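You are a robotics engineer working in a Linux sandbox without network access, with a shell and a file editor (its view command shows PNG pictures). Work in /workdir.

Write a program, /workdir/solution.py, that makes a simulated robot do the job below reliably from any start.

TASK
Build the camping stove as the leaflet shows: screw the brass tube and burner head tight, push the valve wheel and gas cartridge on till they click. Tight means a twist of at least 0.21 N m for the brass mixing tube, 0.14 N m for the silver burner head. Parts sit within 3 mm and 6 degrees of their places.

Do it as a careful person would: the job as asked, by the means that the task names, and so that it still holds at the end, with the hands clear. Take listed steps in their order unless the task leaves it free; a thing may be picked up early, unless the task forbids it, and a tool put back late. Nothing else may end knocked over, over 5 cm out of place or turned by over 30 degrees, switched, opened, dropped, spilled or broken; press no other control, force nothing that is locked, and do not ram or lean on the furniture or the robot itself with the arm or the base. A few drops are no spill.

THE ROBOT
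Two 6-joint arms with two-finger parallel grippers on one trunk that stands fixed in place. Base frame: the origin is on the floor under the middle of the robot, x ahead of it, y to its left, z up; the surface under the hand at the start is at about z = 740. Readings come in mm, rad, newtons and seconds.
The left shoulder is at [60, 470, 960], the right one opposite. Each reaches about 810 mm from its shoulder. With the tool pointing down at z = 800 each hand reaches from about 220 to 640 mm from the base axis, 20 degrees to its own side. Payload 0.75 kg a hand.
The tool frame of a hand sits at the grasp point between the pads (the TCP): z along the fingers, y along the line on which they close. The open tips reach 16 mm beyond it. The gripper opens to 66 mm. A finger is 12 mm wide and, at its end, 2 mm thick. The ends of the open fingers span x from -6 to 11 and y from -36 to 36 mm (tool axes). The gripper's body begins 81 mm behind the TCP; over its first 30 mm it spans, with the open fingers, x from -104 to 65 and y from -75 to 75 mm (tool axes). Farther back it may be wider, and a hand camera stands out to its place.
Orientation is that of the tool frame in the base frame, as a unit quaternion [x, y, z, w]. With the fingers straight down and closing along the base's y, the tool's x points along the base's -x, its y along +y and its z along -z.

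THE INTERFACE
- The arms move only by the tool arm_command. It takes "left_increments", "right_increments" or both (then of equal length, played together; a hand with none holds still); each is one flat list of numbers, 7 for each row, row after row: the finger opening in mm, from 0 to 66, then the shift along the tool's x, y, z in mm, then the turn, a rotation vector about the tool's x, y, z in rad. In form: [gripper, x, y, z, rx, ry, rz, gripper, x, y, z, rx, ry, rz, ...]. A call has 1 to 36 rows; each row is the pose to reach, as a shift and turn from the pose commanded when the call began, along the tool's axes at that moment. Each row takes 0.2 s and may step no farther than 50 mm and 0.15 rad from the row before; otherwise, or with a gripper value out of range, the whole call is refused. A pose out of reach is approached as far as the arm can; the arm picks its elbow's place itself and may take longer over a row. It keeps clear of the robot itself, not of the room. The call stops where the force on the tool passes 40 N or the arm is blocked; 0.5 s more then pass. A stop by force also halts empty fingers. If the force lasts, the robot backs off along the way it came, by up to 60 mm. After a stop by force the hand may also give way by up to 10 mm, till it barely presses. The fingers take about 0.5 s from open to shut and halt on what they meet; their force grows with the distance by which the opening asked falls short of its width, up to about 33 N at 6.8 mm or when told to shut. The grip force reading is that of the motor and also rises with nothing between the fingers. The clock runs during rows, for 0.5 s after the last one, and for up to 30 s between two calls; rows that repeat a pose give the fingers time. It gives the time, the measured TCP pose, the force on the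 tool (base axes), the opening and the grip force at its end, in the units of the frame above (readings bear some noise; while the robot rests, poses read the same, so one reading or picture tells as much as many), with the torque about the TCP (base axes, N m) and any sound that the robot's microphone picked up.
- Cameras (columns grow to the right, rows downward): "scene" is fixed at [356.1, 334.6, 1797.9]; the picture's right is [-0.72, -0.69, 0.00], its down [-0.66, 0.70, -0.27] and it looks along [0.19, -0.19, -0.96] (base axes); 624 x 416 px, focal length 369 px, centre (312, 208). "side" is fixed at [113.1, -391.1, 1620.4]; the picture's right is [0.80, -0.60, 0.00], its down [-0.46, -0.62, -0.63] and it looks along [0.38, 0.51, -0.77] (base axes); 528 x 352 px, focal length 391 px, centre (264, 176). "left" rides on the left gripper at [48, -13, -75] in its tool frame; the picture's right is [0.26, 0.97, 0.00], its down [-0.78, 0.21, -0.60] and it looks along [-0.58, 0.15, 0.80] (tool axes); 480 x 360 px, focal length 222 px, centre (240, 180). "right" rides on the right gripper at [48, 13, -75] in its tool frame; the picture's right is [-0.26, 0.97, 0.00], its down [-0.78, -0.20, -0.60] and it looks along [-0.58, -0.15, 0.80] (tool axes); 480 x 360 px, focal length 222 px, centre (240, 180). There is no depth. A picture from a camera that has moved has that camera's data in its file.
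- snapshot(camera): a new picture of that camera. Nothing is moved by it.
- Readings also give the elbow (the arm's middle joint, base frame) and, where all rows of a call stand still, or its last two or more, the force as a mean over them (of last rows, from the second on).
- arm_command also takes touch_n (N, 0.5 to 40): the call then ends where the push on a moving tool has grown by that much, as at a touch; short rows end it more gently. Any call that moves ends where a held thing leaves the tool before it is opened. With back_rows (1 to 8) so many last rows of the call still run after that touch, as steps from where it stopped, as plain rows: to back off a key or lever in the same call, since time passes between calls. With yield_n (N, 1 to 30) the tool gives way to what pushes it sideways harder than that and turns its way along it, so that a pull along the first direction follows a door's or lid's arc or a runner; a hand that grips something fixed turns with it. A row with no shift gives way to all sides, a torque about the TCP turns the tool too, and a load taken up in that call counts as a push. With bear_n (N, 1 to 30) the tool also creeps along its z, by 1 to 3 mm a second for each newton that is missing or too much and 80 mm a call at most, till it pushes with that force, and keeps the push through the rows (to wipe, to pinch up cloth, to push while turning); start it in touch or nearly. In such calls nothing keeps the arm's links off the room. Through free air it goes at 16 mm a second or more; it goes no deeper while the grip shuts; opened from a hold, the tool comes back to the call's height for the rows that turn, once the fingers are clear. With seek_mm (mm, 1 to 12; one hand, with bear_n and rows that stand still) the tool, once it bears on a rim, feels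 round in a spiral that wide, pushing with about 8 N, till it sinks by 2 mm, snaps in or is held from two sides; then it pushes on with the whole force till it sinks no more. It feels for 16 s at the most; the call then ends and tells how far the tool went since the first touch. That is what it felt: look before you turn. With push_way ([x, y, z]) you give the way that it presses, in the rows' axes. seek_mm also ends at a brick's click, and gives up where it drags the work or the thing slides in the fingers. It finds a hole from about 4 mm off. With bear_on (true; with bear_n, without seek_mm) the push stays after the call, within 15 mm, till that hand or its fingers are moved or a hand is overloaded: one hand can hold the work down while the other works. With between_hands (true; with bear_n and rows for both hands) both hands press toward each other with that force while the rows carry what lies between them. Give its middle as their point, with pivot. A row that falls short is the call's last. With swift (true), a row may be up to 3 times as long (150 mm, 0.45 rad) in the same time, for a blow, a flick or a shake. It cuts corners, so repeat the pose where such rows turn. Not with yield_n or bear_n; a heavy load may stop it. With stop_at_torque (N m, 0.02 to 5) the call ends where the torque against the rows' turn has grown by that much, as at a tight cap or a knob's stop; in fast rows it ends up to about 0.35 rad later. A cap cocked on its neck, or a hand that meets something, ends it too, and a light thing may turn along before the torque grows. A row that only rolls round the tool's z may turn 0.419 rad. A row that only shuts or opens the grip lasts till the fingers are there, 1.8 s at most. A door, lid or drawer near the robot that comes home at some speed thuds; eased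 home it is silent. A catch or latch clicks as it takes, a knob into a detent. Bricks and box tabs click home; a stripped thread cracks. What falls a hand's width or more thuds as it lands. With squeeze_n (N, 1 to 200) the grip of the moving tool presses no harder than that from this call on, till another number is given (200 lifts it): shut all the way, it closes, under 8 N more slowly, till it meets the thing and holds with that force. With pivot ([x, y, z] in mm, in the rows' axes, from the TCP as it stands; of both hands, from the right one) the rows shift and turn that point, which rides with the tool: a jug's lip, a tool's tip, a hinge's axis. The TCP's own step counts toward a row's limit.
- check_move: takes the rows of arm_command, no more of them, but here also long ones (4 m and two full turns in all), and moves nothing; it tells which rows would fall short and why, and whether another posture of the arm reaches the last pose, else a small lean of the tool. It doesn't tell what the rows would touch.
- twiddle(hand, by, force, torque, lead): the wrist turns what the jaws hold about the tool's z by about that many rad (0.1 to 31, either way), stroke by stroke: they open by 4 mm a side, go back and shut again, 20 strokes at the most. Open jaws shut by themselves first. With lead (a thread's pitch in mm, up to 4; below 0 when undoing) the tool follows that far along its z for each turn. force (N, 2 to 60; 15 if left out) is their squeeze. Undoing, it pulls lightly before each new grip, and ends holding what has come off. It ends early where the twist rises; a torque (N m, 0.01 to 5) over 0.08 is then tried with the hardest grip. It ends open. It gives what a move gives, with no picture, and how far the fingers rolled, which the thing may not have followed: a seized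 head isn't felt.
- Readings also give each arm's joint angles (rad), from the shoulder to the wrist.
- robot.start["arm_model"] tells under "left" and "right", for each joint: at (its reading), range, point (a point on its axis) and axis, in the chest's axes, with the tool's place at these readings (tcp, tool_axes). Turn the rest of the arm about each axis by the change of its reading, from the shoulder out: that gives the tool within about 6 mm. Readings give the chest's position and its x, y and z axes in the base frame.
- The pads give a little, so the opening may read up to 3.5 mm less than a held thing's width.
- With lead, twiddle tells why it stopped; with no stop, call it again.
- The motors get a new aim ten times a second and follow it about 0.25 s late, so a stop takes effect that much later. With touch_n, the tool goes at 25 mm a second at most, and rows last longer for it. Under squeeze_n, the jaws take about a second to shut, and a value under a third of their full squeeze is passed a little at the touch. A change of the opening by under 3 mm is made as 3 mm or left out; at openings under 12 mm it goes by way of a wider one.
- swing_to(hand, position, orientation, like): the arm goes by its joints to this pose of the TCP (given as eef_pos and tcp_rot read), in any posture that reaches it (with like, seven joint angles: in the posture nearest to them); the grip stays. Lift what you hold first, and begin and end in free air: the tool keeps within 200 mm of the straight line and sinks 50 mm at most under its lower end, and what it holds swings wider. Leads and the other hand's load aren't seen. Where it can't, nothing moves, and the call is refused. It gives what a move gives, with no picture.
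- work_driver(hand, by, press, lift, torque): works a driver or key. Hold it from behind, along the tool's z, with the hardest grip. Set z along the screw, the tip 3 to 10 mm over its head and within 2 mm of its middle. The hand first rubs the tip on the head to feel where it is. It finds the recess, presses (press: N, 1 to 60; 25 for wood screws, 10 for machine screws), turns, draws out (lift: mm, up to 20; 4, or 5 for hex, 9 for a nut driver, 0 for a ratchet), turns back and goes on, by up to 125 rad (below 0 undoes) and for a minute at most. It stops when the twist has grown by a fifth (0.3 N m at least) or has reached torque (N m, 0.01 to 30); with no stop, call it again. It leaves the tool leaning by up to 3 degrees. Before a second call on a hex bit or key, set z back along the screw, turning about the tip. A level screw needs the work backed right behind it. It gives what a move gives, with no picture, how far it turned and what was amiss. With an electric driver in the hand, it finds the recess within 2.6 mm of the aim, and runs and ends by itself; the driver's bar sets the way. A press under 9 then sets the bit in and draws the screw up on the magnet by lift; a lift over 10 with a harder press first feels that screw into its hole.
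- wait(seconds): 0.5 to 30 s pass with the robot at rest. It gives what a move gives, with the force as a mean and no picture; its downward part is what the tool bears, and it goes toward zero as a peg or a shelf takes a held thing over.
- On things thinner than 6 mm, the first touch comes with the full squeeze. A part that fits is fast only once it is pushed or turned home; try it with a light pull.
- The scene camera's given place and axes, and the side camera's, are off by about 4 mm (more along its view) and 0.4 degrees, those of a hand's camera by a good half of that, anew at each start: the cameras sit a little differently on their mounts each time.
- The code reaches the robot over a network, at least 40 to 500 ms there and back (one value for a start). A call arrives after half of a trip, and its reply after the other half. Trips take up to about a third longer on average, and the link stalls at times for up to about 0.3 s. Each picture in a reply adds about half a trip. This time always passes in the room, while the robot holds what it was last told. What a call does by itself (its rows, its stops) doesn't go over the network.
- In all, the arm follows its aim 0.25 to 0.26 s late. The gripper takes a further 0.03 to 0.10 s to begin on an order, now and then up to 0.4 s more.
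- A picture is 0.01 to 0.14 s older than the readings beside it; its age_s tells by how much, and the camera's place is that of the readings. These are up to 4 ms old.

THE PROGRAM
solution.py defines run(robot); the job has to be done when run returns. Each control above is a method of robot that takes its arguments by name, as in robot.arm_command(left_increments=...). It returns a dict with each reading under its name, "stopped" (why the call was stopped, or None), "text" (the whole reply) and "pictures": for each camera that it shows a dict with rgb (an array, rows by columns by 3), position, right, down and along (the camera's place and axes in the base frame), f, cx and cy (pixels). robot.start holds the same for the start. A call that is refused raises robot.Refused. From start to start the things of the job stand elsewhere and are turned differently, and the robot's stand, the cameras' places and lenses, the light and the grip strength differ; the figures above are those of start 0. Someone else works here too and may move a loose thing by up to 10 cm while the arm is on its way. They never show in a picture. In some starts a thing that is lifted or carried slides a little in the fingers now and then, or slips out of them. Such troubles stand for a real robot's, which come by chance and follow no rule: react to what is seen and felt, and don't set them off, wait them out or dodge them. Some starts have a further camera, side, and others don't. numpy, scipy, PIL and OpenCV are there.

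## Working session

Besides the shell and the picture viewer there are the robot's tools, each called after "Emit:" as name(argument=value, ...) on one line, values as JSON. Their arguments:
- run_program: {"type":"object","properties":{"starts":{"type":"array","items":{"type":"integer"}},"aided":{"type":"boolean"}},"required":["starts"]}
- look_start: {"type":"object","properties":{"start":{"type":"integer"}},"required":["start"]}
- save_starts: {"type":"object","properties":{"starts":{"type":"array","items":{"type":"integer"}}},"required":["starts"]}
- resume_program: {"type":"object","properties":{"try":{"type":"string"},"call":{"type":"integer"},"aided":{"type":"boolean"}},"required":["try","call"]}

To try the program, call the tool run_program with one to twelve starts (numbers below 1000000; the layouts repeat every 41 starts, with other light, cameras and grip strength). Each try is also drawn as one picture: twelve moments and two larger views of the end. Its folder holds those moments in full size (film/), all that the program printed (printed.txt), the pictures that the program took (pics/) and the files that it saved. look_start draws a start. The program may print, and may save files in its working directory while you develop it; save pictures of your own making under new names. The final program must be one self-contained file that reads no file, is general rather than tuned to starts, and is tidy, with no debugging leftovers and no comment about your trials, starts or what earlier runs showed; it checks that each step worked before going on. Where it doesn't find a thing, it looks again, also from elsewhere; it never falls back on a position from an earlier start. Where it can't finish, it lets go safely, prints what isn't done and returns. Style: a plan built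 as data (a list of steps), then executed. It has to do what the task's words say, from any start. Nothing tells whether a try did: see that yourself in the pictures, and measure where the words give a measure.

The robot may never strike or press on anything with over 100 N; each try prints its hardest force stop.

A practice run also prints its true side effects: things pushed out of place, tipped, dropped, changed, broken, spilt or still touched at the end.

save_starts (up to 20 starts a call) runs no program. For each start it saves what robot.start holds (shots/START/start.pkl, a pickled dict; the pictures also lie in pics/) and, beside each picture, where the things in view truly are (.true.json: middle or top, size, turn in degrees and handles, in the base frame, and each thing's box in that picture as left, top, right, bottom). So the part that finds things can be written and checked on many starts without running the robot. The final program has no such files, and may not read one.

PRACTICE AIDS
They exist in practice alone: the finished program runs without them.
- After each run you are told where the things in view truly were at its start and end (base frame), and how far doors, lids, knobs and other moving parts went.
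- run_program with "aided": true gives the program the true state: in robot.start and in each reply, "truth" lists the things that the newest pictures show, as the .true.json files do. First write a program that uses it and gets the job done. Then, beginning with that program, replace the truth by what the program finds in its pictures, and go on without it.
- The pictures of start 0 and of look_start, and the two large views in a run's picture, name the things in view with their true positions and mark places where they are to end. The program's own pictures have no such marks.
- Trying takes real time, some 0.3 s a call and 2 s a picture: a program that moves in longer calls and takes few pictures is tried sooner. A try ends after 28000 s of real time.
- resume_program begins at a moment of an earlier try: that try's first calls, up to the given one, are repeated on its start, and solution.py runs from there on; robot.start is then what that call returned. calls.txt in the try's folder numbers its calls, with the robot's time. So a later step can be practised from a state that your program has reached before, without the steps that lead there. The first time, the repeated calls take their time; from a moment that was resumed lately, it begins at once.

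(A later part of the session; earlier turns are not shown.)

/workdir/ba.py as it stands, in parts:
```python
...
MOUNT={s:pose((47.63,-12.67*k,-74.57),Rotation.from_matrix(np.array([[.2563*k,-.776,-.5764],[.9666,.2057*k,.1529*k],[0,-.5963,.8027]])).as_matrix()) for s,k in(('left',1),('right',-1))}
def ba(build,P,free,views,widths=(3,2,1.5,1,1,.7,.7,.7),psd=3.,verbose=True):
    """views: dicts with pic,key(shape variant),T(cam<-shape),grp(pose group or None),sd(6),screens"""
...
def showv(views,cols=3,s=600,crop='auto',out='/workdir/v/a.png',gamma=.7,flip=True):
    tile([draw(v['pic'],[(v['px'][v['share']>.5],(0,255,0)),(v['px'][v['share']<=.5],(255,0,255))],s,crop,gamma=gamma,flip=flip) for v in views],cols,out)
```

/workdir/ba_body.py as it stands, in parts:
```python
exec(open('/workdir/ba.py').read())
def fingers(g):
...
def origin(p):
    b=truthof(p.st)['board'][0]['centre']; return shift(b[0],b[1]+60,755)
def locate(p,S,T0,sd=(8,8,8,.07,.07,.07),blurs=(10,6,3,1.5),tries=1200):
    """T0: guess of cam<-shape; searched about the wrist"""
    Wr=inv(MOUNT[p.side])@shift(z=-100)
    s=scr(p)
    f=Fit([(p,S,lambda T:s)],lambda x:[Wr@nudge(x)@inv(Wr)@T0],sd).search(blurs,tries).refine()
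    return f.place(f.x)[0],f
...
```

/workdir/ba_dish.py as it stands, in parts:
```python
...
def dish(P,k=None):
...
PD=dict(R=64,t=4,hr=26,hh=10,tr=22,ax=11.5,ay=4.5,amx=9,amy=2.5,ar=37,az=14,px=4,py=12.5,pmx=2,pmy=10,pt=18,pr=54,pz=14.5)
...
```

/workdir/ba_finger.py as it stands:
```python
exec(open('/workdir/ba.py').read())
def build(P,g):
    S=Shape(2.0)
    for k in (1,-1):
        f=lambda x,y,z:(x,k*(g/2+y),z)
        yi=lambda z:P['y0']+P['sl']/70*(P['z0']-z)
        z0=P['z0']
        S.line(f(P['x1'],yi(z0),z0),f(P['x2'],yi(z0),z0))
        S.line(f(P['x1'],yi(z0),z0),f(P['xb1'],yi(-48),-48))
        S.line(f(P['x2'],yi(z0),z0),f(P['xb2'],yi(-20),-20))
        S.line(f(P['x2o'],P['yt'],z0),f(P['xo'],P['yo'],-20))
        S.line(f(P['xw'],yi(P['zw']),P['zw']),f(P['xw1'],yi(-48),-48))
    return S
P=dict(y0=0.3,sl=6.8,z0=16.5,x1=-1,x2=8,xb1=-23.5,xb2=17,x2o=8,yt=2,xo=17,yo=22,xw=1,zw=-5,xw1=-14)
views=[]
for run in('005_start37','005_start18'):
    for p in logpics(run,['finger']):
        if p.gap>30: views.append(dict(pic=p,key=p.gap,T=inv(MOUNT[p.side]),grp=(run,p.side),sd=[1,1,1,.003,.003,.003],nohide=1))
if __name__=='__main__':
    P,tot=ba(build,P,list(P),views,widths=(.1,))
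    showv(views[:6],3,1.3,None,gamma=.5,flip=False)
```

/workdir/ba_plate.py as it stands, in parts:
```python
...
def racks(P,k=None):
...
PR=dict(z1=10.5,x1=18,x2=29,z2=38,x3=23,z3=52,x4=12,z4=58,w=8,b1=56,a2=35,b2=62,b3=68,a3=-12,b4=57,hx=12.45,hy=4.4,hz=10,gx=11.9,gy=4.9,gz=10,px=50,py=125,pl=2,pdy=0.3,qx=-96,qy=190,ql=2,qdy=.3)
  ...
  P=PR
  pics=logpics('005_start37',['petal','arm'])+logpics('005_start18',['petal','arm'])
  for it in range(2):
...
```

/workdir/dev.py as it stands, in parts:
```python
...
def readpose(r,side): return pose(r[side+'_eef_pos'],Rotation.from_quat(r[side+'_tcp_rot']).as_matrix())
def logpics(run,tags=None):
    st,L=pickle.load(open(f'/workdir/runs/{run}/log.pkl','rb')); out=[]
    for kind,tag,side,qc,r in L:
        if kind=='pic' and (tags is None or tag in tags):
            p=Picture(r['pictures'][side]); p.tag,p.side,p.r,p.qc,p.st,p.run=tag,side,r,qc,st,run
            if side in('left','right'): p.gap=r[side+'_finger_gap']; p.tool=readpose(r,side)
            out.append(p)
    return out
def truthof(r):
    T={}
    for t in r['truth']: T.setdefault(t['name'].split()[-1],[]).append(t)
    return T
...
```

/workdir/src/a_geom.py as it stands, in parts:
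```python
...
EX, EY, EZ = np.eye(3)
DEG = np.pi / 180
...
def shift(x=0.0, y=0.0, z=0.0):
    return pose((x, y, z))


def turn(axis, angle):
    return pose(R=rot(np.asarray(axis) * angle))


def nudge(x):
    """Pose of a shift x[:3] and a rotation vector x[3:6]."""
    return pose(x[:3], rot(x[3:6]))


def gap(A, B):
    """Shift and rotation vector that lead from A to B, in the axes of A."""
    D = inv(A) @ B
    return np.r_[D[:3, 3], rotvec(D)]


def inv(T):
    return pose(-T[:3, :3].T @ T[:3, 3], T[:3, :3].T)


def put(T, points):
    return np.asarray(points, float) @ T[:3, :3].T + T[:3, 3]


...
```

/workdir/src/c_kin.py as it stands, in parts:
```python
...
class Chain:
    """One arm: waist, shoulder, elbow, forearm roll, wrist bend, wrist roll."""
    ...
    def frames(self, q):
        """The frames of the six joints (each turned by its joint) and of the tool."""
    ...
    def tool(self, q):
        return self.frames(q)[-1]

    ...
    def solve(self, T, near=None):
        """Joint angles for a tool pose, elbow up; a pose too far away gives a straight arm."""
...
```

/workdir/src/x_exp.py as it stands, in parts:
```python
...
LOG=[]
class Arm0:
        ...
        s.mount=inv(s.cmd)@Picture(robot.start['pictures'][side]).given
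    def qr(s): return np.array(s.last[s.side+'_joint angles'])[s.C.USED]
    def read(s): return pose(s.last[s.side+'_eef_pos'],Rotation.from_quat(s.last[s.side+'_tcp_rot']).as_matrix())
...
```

View /workdir/v/b.png

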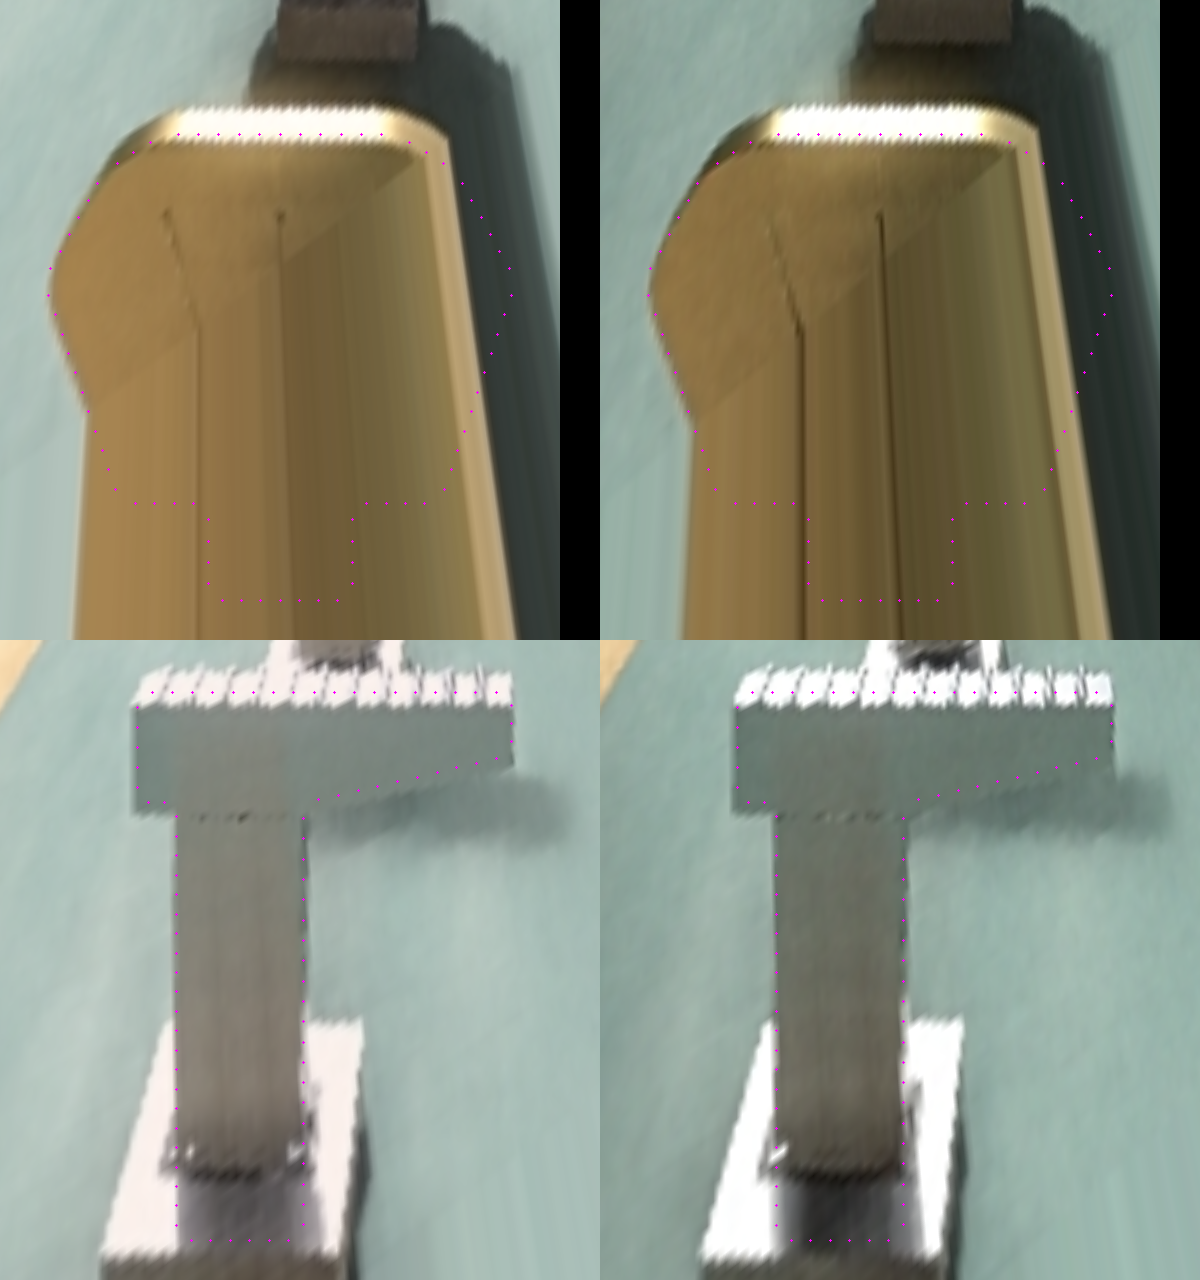

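View /workdir/v/a.png

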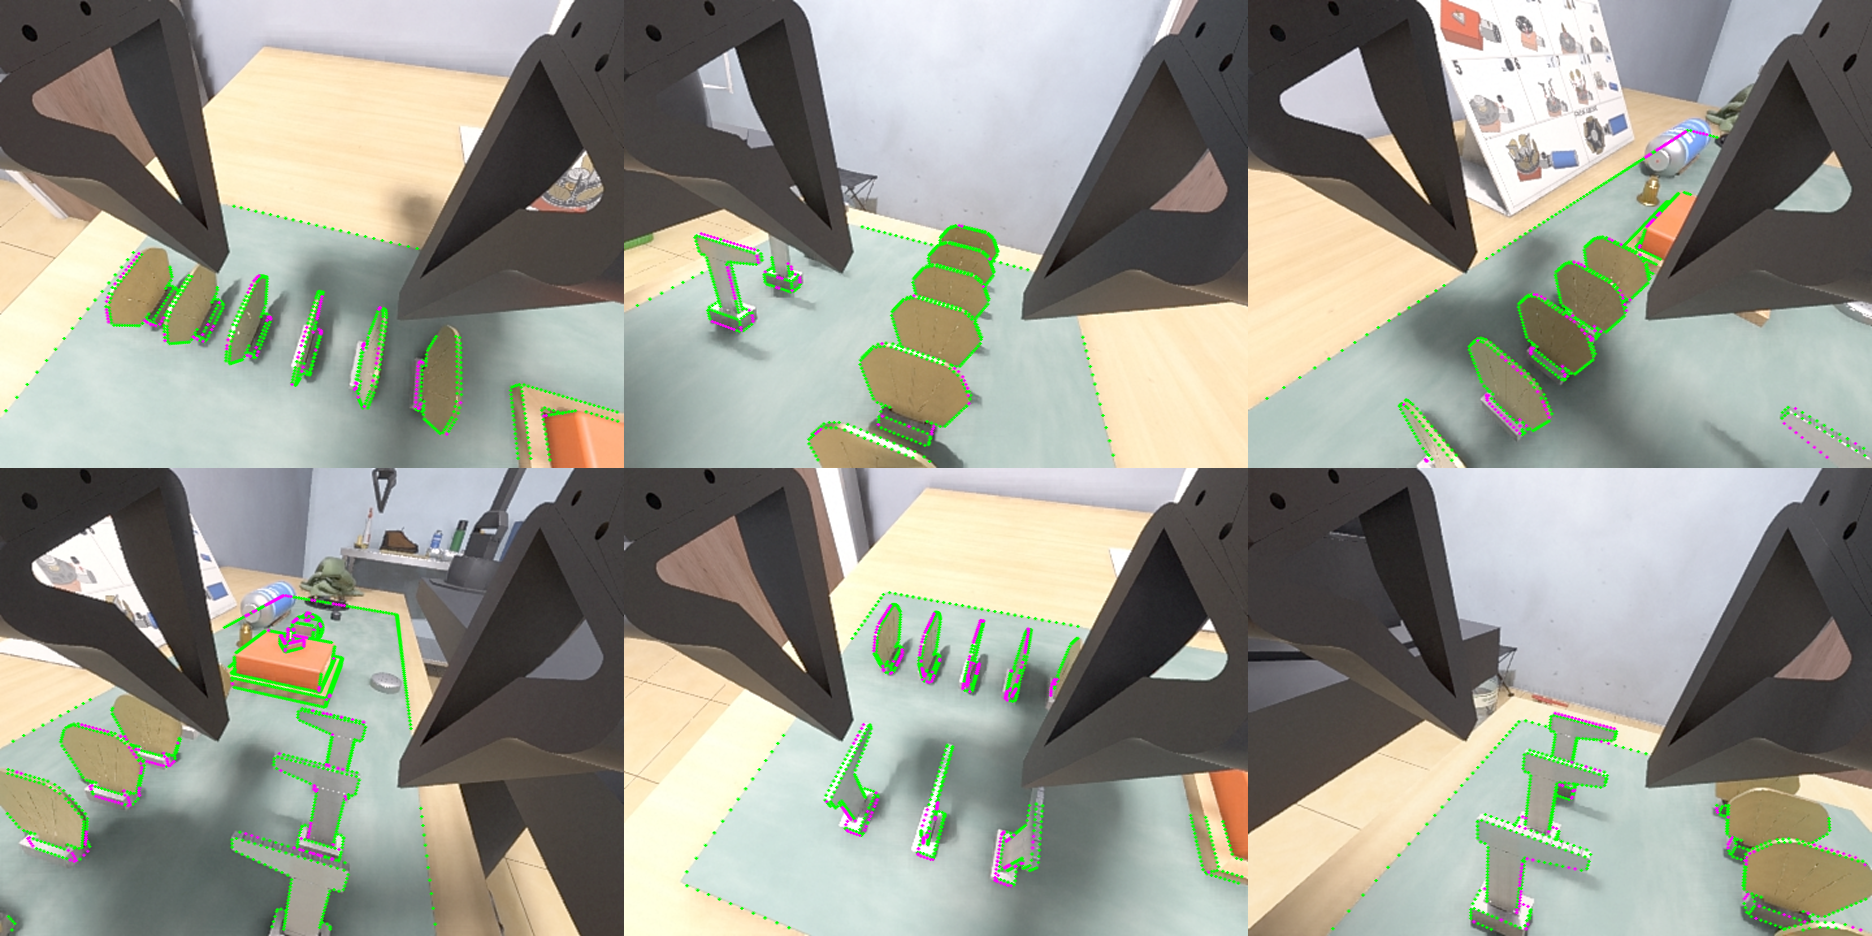

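```bash
cd /workdir; cat > t.py <<'E'
exec(open('/workdir/ba_plate.py').read().split("\nif __name__")[0])
PR.update({'z1': 12.04, 'x1': 19.93, 'x2': 29.51, 'z2': 39.9, 'x3': 21.94, 'z3': 53.65, 'x4': 14.65, 'z4': 58.16, 'w': 7.93, 'b1': 54.58, 'a2': 33.89, 'b2': 60.58, 'b3': 68.46, 'a3': -12.89, 'b4': 54.71, 'hx': 14, 'hy': 6, 'hz': 10.46, 'gx': 13., 'gy': 6.5, 'gz': 11., 'px': 50.01, 'py': 125, 'pl': 2.13, 'pdy': .15, 'qx': -94.97, 'qy': 190, 'ql': 2.38, 'qdy': .25})
views=pickle.load(open('v/views.pkl','rb'))
P,_=ba(racks,PR,[k for k in PR if k not in('py','qy')],views,widths=(2,1.5,1,1,.7,.7))
S=racks(P); data=[(v['pic'].run,v['pic'].side,v['pic'].r,v['pic'].qc,origin(v['pic'])@inv(v['T']),v['sup']) for v in views]
for run in('005_start37','005_start18'):
  for p in logpics(run,['body','stem']):
    T,f=locate(p,S,inv(p.given)@origin(p),tries=2000); data.append((run,p.side,p.r,p.qc,origin(p)@inv(T),f.support[0]))
  for p in logpics(run,['dish']):
    d=truthof(p.r)['dish'][0]; O=shift(*d['centre'][:2],755)@turn(EZ,(d['yaw']+180)*DEG)
    T,f=locate(p,dish(PD),inv(p.given)@O); data.append((run,p.side,p.r,p.qc,O@inv(T),f.support[0]))
pickle.dump(data,open('v/poses.pkl','wb'))
showv([views[i] for i in(2,7,24)],3,620)
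E
python3 t.py; cat > t2.py <<'E'
exec(open('/workdir/ba.py').read())
from scipy.optimize import least_squares
data=pickle.load(open('v/poses.pkl','rb'))
for run in('005_start37','005_start18'):
  st=pickle.load(open(f'runs/{run}/log.pkl','rb'))[0]
  for side in('left','right'):
    C=Chain(st,side); D=[d for d in data if d[0]==run and d[1]==side and d[5]>.6]
    Q=[C.solve(readpose(d[2],side),np.array(d[2][side+'_joint angles'])[C.USED]) for d in D]
    def grav(q):
        F=C.frames(q); J=np.zeros(6)
        for m,k,p in((1.0,1,[0,0,150]),(.9,2,[0,0,100]),(.9,5,[0,0,70])):
            c=put(F[k],p)
            for j in range(k+1): J[j]+=np.cross(F[j][:3,(2,1,1,2,1,2)[j]]*C.signs[j],c-F[j][:3,3])@[0,0,-9.81e-3*m]
        return J
    G=[grav(q) for q in Q]
    def res(x,mode):
        out=[]
        for d,q,g in zip(D,Q,G):
            qt=q+x[:6]+(x[12:18]*g if mode>0 else 0)+(x[18:24]*np.tanh(g/.1) if mode>1 else 0)+(x[27:33]*np.tanh((d[3]-q)/.002) if mode>2 else 0)
            e=gap(shift(*x[24:27])@C.tool(qt)@MOUNT[side]@nudge(x[6:12]),d[4]); out.append(np.r_[d[4][:3,:3]@e[:3]/.5,d[4][:3,:3]@e[3:]/.003])
        return np.r_[np.ravel(out),x/np.r_[[.05]*6,2,2,2,.005,.005,.005,[.02]*6,[.02]*6,[.5]*3,[.01]*6]]
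    for mode in range(4):
        r=least_squares(res,np.zeros(33),args=(mode,),x_scale='jac',loss='soft_l1'); e=r.fun[:-33].reshape(-1,6)*[.5,.5,.5,.17,.17,.17]
        print(run,side,len(D),mode,'rms',e.std(0))
        if mode>1: print('   off',np.degrees(r.x[:6]),'mount',r.x[6:12]*[1,1,1,57,57,57],'\n   comp',np.degrees(r.x[12:18]),'play',np.degrees(r.x[18:24]),'hyst',np.degrees(r.x[27:33]))
E
python3 t2.py
```

```text
z1=11.94, x1=19.93, x2=29.52, z2=39.81, x3=21.93(+-0.2), z3=53.58(+-0.3), x4=14.65(+-0.3), z4=58.08, w=7.93, b1=54.49(+-0.2), a2=33.91, b2=60.51(+-0.2), b3=68.38, a3=-12.90, b4=54.64(+-0.2), hx=14.56, hy=6.44, hz=10.36, gx=13.66, gy=7.00, gz=11.30, px=50.06, pl=2.16, pdy=-0.07, qx=-94.97, ql=2.41, qdy=0.05
sup [0.75 0.76 0.79 0.74 0.75 0.74 0.75 0.75 0.72 0.68 0.76 0.75 0.72 0.79 0.77 0.84 0.74 0.76 0.77 0.75 0.77 0.72 0.7  0.77 0.75 0.75] rms 0.31
005_start37 left 29 0 rms [0.24 0.29 0.34 0.09 0.09 0.06]
005_start37 left 29 1 rms [0.22 0.29 0.28 0.09 0.09 0.06]
005_start37 left 29 2 rms [0.22 0.29 0.28 0.09 0.09 0.06]
   off [ 0.12 -0.12 -0.04 -0.36 -0.25  1.67] mount [-0.65  0.73 -5.78 -0.24 -0.06 -0.05] 
   comp [ 0.    0.02  0.06  0.12 -0.04  0.  ] play [ 0.   -0.02 -0.01 -0.06 -0.06 -0.  ] hyst [0. 0. 0. 0. 0. 0.]
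005_start37 left 29 3 rms [0.24 0.27 0.27 0.08 0.09 0.06]
   off [ 0.13 -0.11 -0.07 -0.35 -0.23  1.69] mount [-0.66  0.66 -5.72 -0.24 -0.06 -0.05] 
   comp [ 0.    0.02  0.06  0.06 -0.12 -0.  ] play [-0.   -0.02 -0.01 -0.05 -0.05 -0.  ] hyst [ 0.01  0.    0.02 -0.05  0.02  0.04]
005_start37 right 10 0 rms [0.17 0.64 0.33 0.1  0.14 0.06]
005_start37 right 10 1 rms [0.34 0.71 0.19 0.12 0.1  0.06]
005_start37 right 10 2 rms [0.36 0.72 0.21 0.13 0.09 0.05]
   off [ 0.19  0.65  0.4  -1.04  2.76  0.91] mount [-0.53  1.33 -0.25 -0.07 -0.03 -0.  ] 
   comp [ 0.   -0.02 -0.4   0.01 -0.22 -0.  ] play [-0.    0.1   0.06 -0.07 -0.17  0.  ] hyst [0. 0. 0. 0. 0. 0.]
005_start37 right 10 3 rms [0.35 0.71 0.24 0.13 0.09 0.05]
   off [ 0.19  0.64  0.27 -1.01  2.78  0.88] mount [-0.56  1.32 -0.2  -0.07 -0.04 -0.  ] 
   comp [ 0.   -0.01 -0.35  0.01 -0.22 -0.  ] play [-0.    0.1   0.04 -0.06 -0.17  0.  ] hyst [ 0.02 -0.    0.03  0.04  0.04  0.03]
005_start18 left 29 0 rms [0.18 0.28 0.24 0.06 0.08 0.08]
005_start18 left 29 1 rms [0.18 0.23 0.23 0.06 0.08 0.08]
005_start18 left 29 2 rms [0.18 0.23 0.23 0.06 0.08 0.08]
   off [-0.12  0.14 -0.62  0.4  -0.41  2.95] mount [ 0.27  2.14 -2.31 -0.02  0.09  0.03] 
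   comp [ 0.   -0.    0.14 -0.2   0.19 -0.  ] play [ 0.    0.02 -0.1  -0.01 -0.07  0.  ] hyst [0. 0. 0. 0. 0. 0.]
005_start18 left 29 3 rms [0.18 0.21 0.21 0.06 0.08 0.07]
   off [-0.11  0.14 -0.62  0.41 -0.39  2.96] mount [ 0.27  2.04 -2.21 -0.02  0.09  0.03] 
   comp [-0.   -0.    0.13 -0.35  0.13  0.  ] play [ 0.    0.02 -0.1   0.02 -0.06 -0.  ] hyst [ 0.01 -0.01  0.02 -0.04  0.02  0.  ]
005_start18 right 10 0 rms [0.28 0.41 0.17 0.14 0.2  0.07]
005_start18 right 10 1 rms [0.43 0.32 0.14 0.16 0.14 0.06]
005_start18 right 10 2 rms [0.43 0.31 0.14 0.16 0.14 0.05]
   off [ 0.81  0.07  0.64 -2.48 -0.03  2.96] mount [ 0.81  2.64  3.15 -0.29 -0.05 -0.03] 
   comp [ 0.    0.02 -0.33 -0.05  0.18 -0.  ] play [ 0.    0.01  0.1  -0.09 -0.23 -0.  ] hyst [0. 0. 0. 0. 0. 0.]
005_start18 right 10 3 rms [0.42 0.25 0.15 0.15 0.14 0.06]
   off [ 0.82 -0.01  0.56 -2.45 -0.06  2.91] mount [ 0.87  2.51  3.36 -0.3  -0.05 -0.03] 
   comp [-0.    0.04 -0.3  -0.08 -0.04  0.  ] play [ 0.   -0.    0.09 -0.04 -0.17  0.  ] hyst [-0.01  0.01  0.06  0.05  0.1   0.09]
```

```bash
cd /workdir
cat > t.py <<'E'
exec(open('/workdir/ba.py').read())
def grav(C,q):
    F=C.frames(q); J=np.zeros(6)
    for m,k,p in((1.0,1,[0,0,150]),(.9,2,[0,0,100]),(.9,5,[0,0,70])):
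        c=put(F[k],p)
        for j in range(k+1): J[j]+=np.cross(F[j][:3,(2,1,1,2,1,2)[j]]*C.signs[j],c-F[j][:3,3])@[0,0,-9.81e-3*m]
    return J
for run in('005_start37','005_start18'):
  st,L=pickle.load(open(f'runs/{run}/log.pkl','rb'))
  for side in('left','right'):
    C=Chain(st,side); prev=None; R=[]
    for kind,tag,s,qc,r in L:
        if kind!='move' or s!=side: continue
        q=np.array(r[side+'_joint angles'])[C.USED]
        if prev is not None and not tag.startswith('j') and tag!='': R.append((q-qc,q-prev,grav(C,q)))
        prev=q
    E,D,G=map(np.array,zip(*R))
    for j in range(6):
        m=np.abs(D[:,j])>.04; s=np.sign(D[m,j]); g=G[m,j]
        A=np.c_[-s,g]; k=np.linalg.lstsq(A,E[m,j]*1000,rcond=None)[0]
        print(run,side,j,m.sum(),'band,sag/Nm',k,'res',(A@k-E[m,j]*1000).std().round(1),'g',g.min().round(1),g.max().round(1))
E
python3 t.py
```

```text
005_start37 left 0 24 band,sag/Nm [3.49 0.  ] res 3.1 g 0.0 0.0
005_start37 left 1 27 band,sag/Nm [13.74  1.44] res 4.0 g 2.5 8.7
005_start37 left 2 31 band,sag/Nm [ 7.2  -1.58] res 6.3 g 2.5 3.4
005_start37 left 3 28 band,sag/Nm [  2.63 -21.1 ] res 7.0 g -0.2 0.2
005_start37 left 4 31 band,sag/Nm [ 2.69 13.8 ] res 5.3 g -0.2 0.3
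005_start37 left 5 34 band,sag/Nm [ 2.87 -0.  ] res 5.5 g -0.0 0.0
005_start37 right 0 12 band,sag/Nm [2.03 0.  ] res 2.7 g 0.0 0.0
005_start37 right 1 11 band,sag/Nm [12.29  0.39] res 2.7 g 5.6 8.8
005_start37 right 2 14 band,sag/Nm [5.84 0.75] res 4.4 g 2.3 3.6
005_start37 right 3 15 band,sag/Nm [-4.85 55.97] res 11.0 g -0.2 0.2
005_start37 right 4 16 band,sag/Nm [2.98 4.89] res 4.1 g -0.3 0.2
005_start37 right 5 16 band,sag/Nm [2.78 0.  ] res 8.7 g -0.0 0.0
005_start18 left 0 23 band,sag/Nm [2.51 0.  ] res 1.7 g 0.0 0.0
005_start18 left 1 29 band,sag/Nm [11.49  1.76] res 4.5 g 2.8 9.8
005_start18 left 2 34 band,sag/Nm [ 4.73 -2.91] res 9.9 g 2.6 3.5
005_start18 left 3 27 band,sag/Nm [  1.28 -12.99] res 4.1 g -0.2 0.2
005_start18 left 4 34 band,sag/Nm [ 2.39 -2.8 ] res 6.2 g -0.2 0.3
005_start18 left 5 34 band,sag/Nm [ 4.37 -0.  ] res 3.7 g -0.0 0.0
005_start18 right 0 15 band,sag/Nm [1.77 0.  ] res 2.1 g 0.0 0.0
005_start18 right 1 14 band,sag/Nm [12.03  0.29] res 2.5 g 4.3 8.8
005_start18 right 2 18 band,sag/Nm [6.45 0.79] res 3.6 g 2.0 3.5
005_start18 right 3 20 band,sag/Nm [-4.45 54.95] res 11.2 g -0.2 0.2
005_start18 right 4 18 band,sag/Nm [-0.25 31.07] res 3.5 g -0.3 0.2
005_start18 right 5 20 band,sag/Nm [4.26 0.  ] res 11.3 g -0.0 0.0
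```

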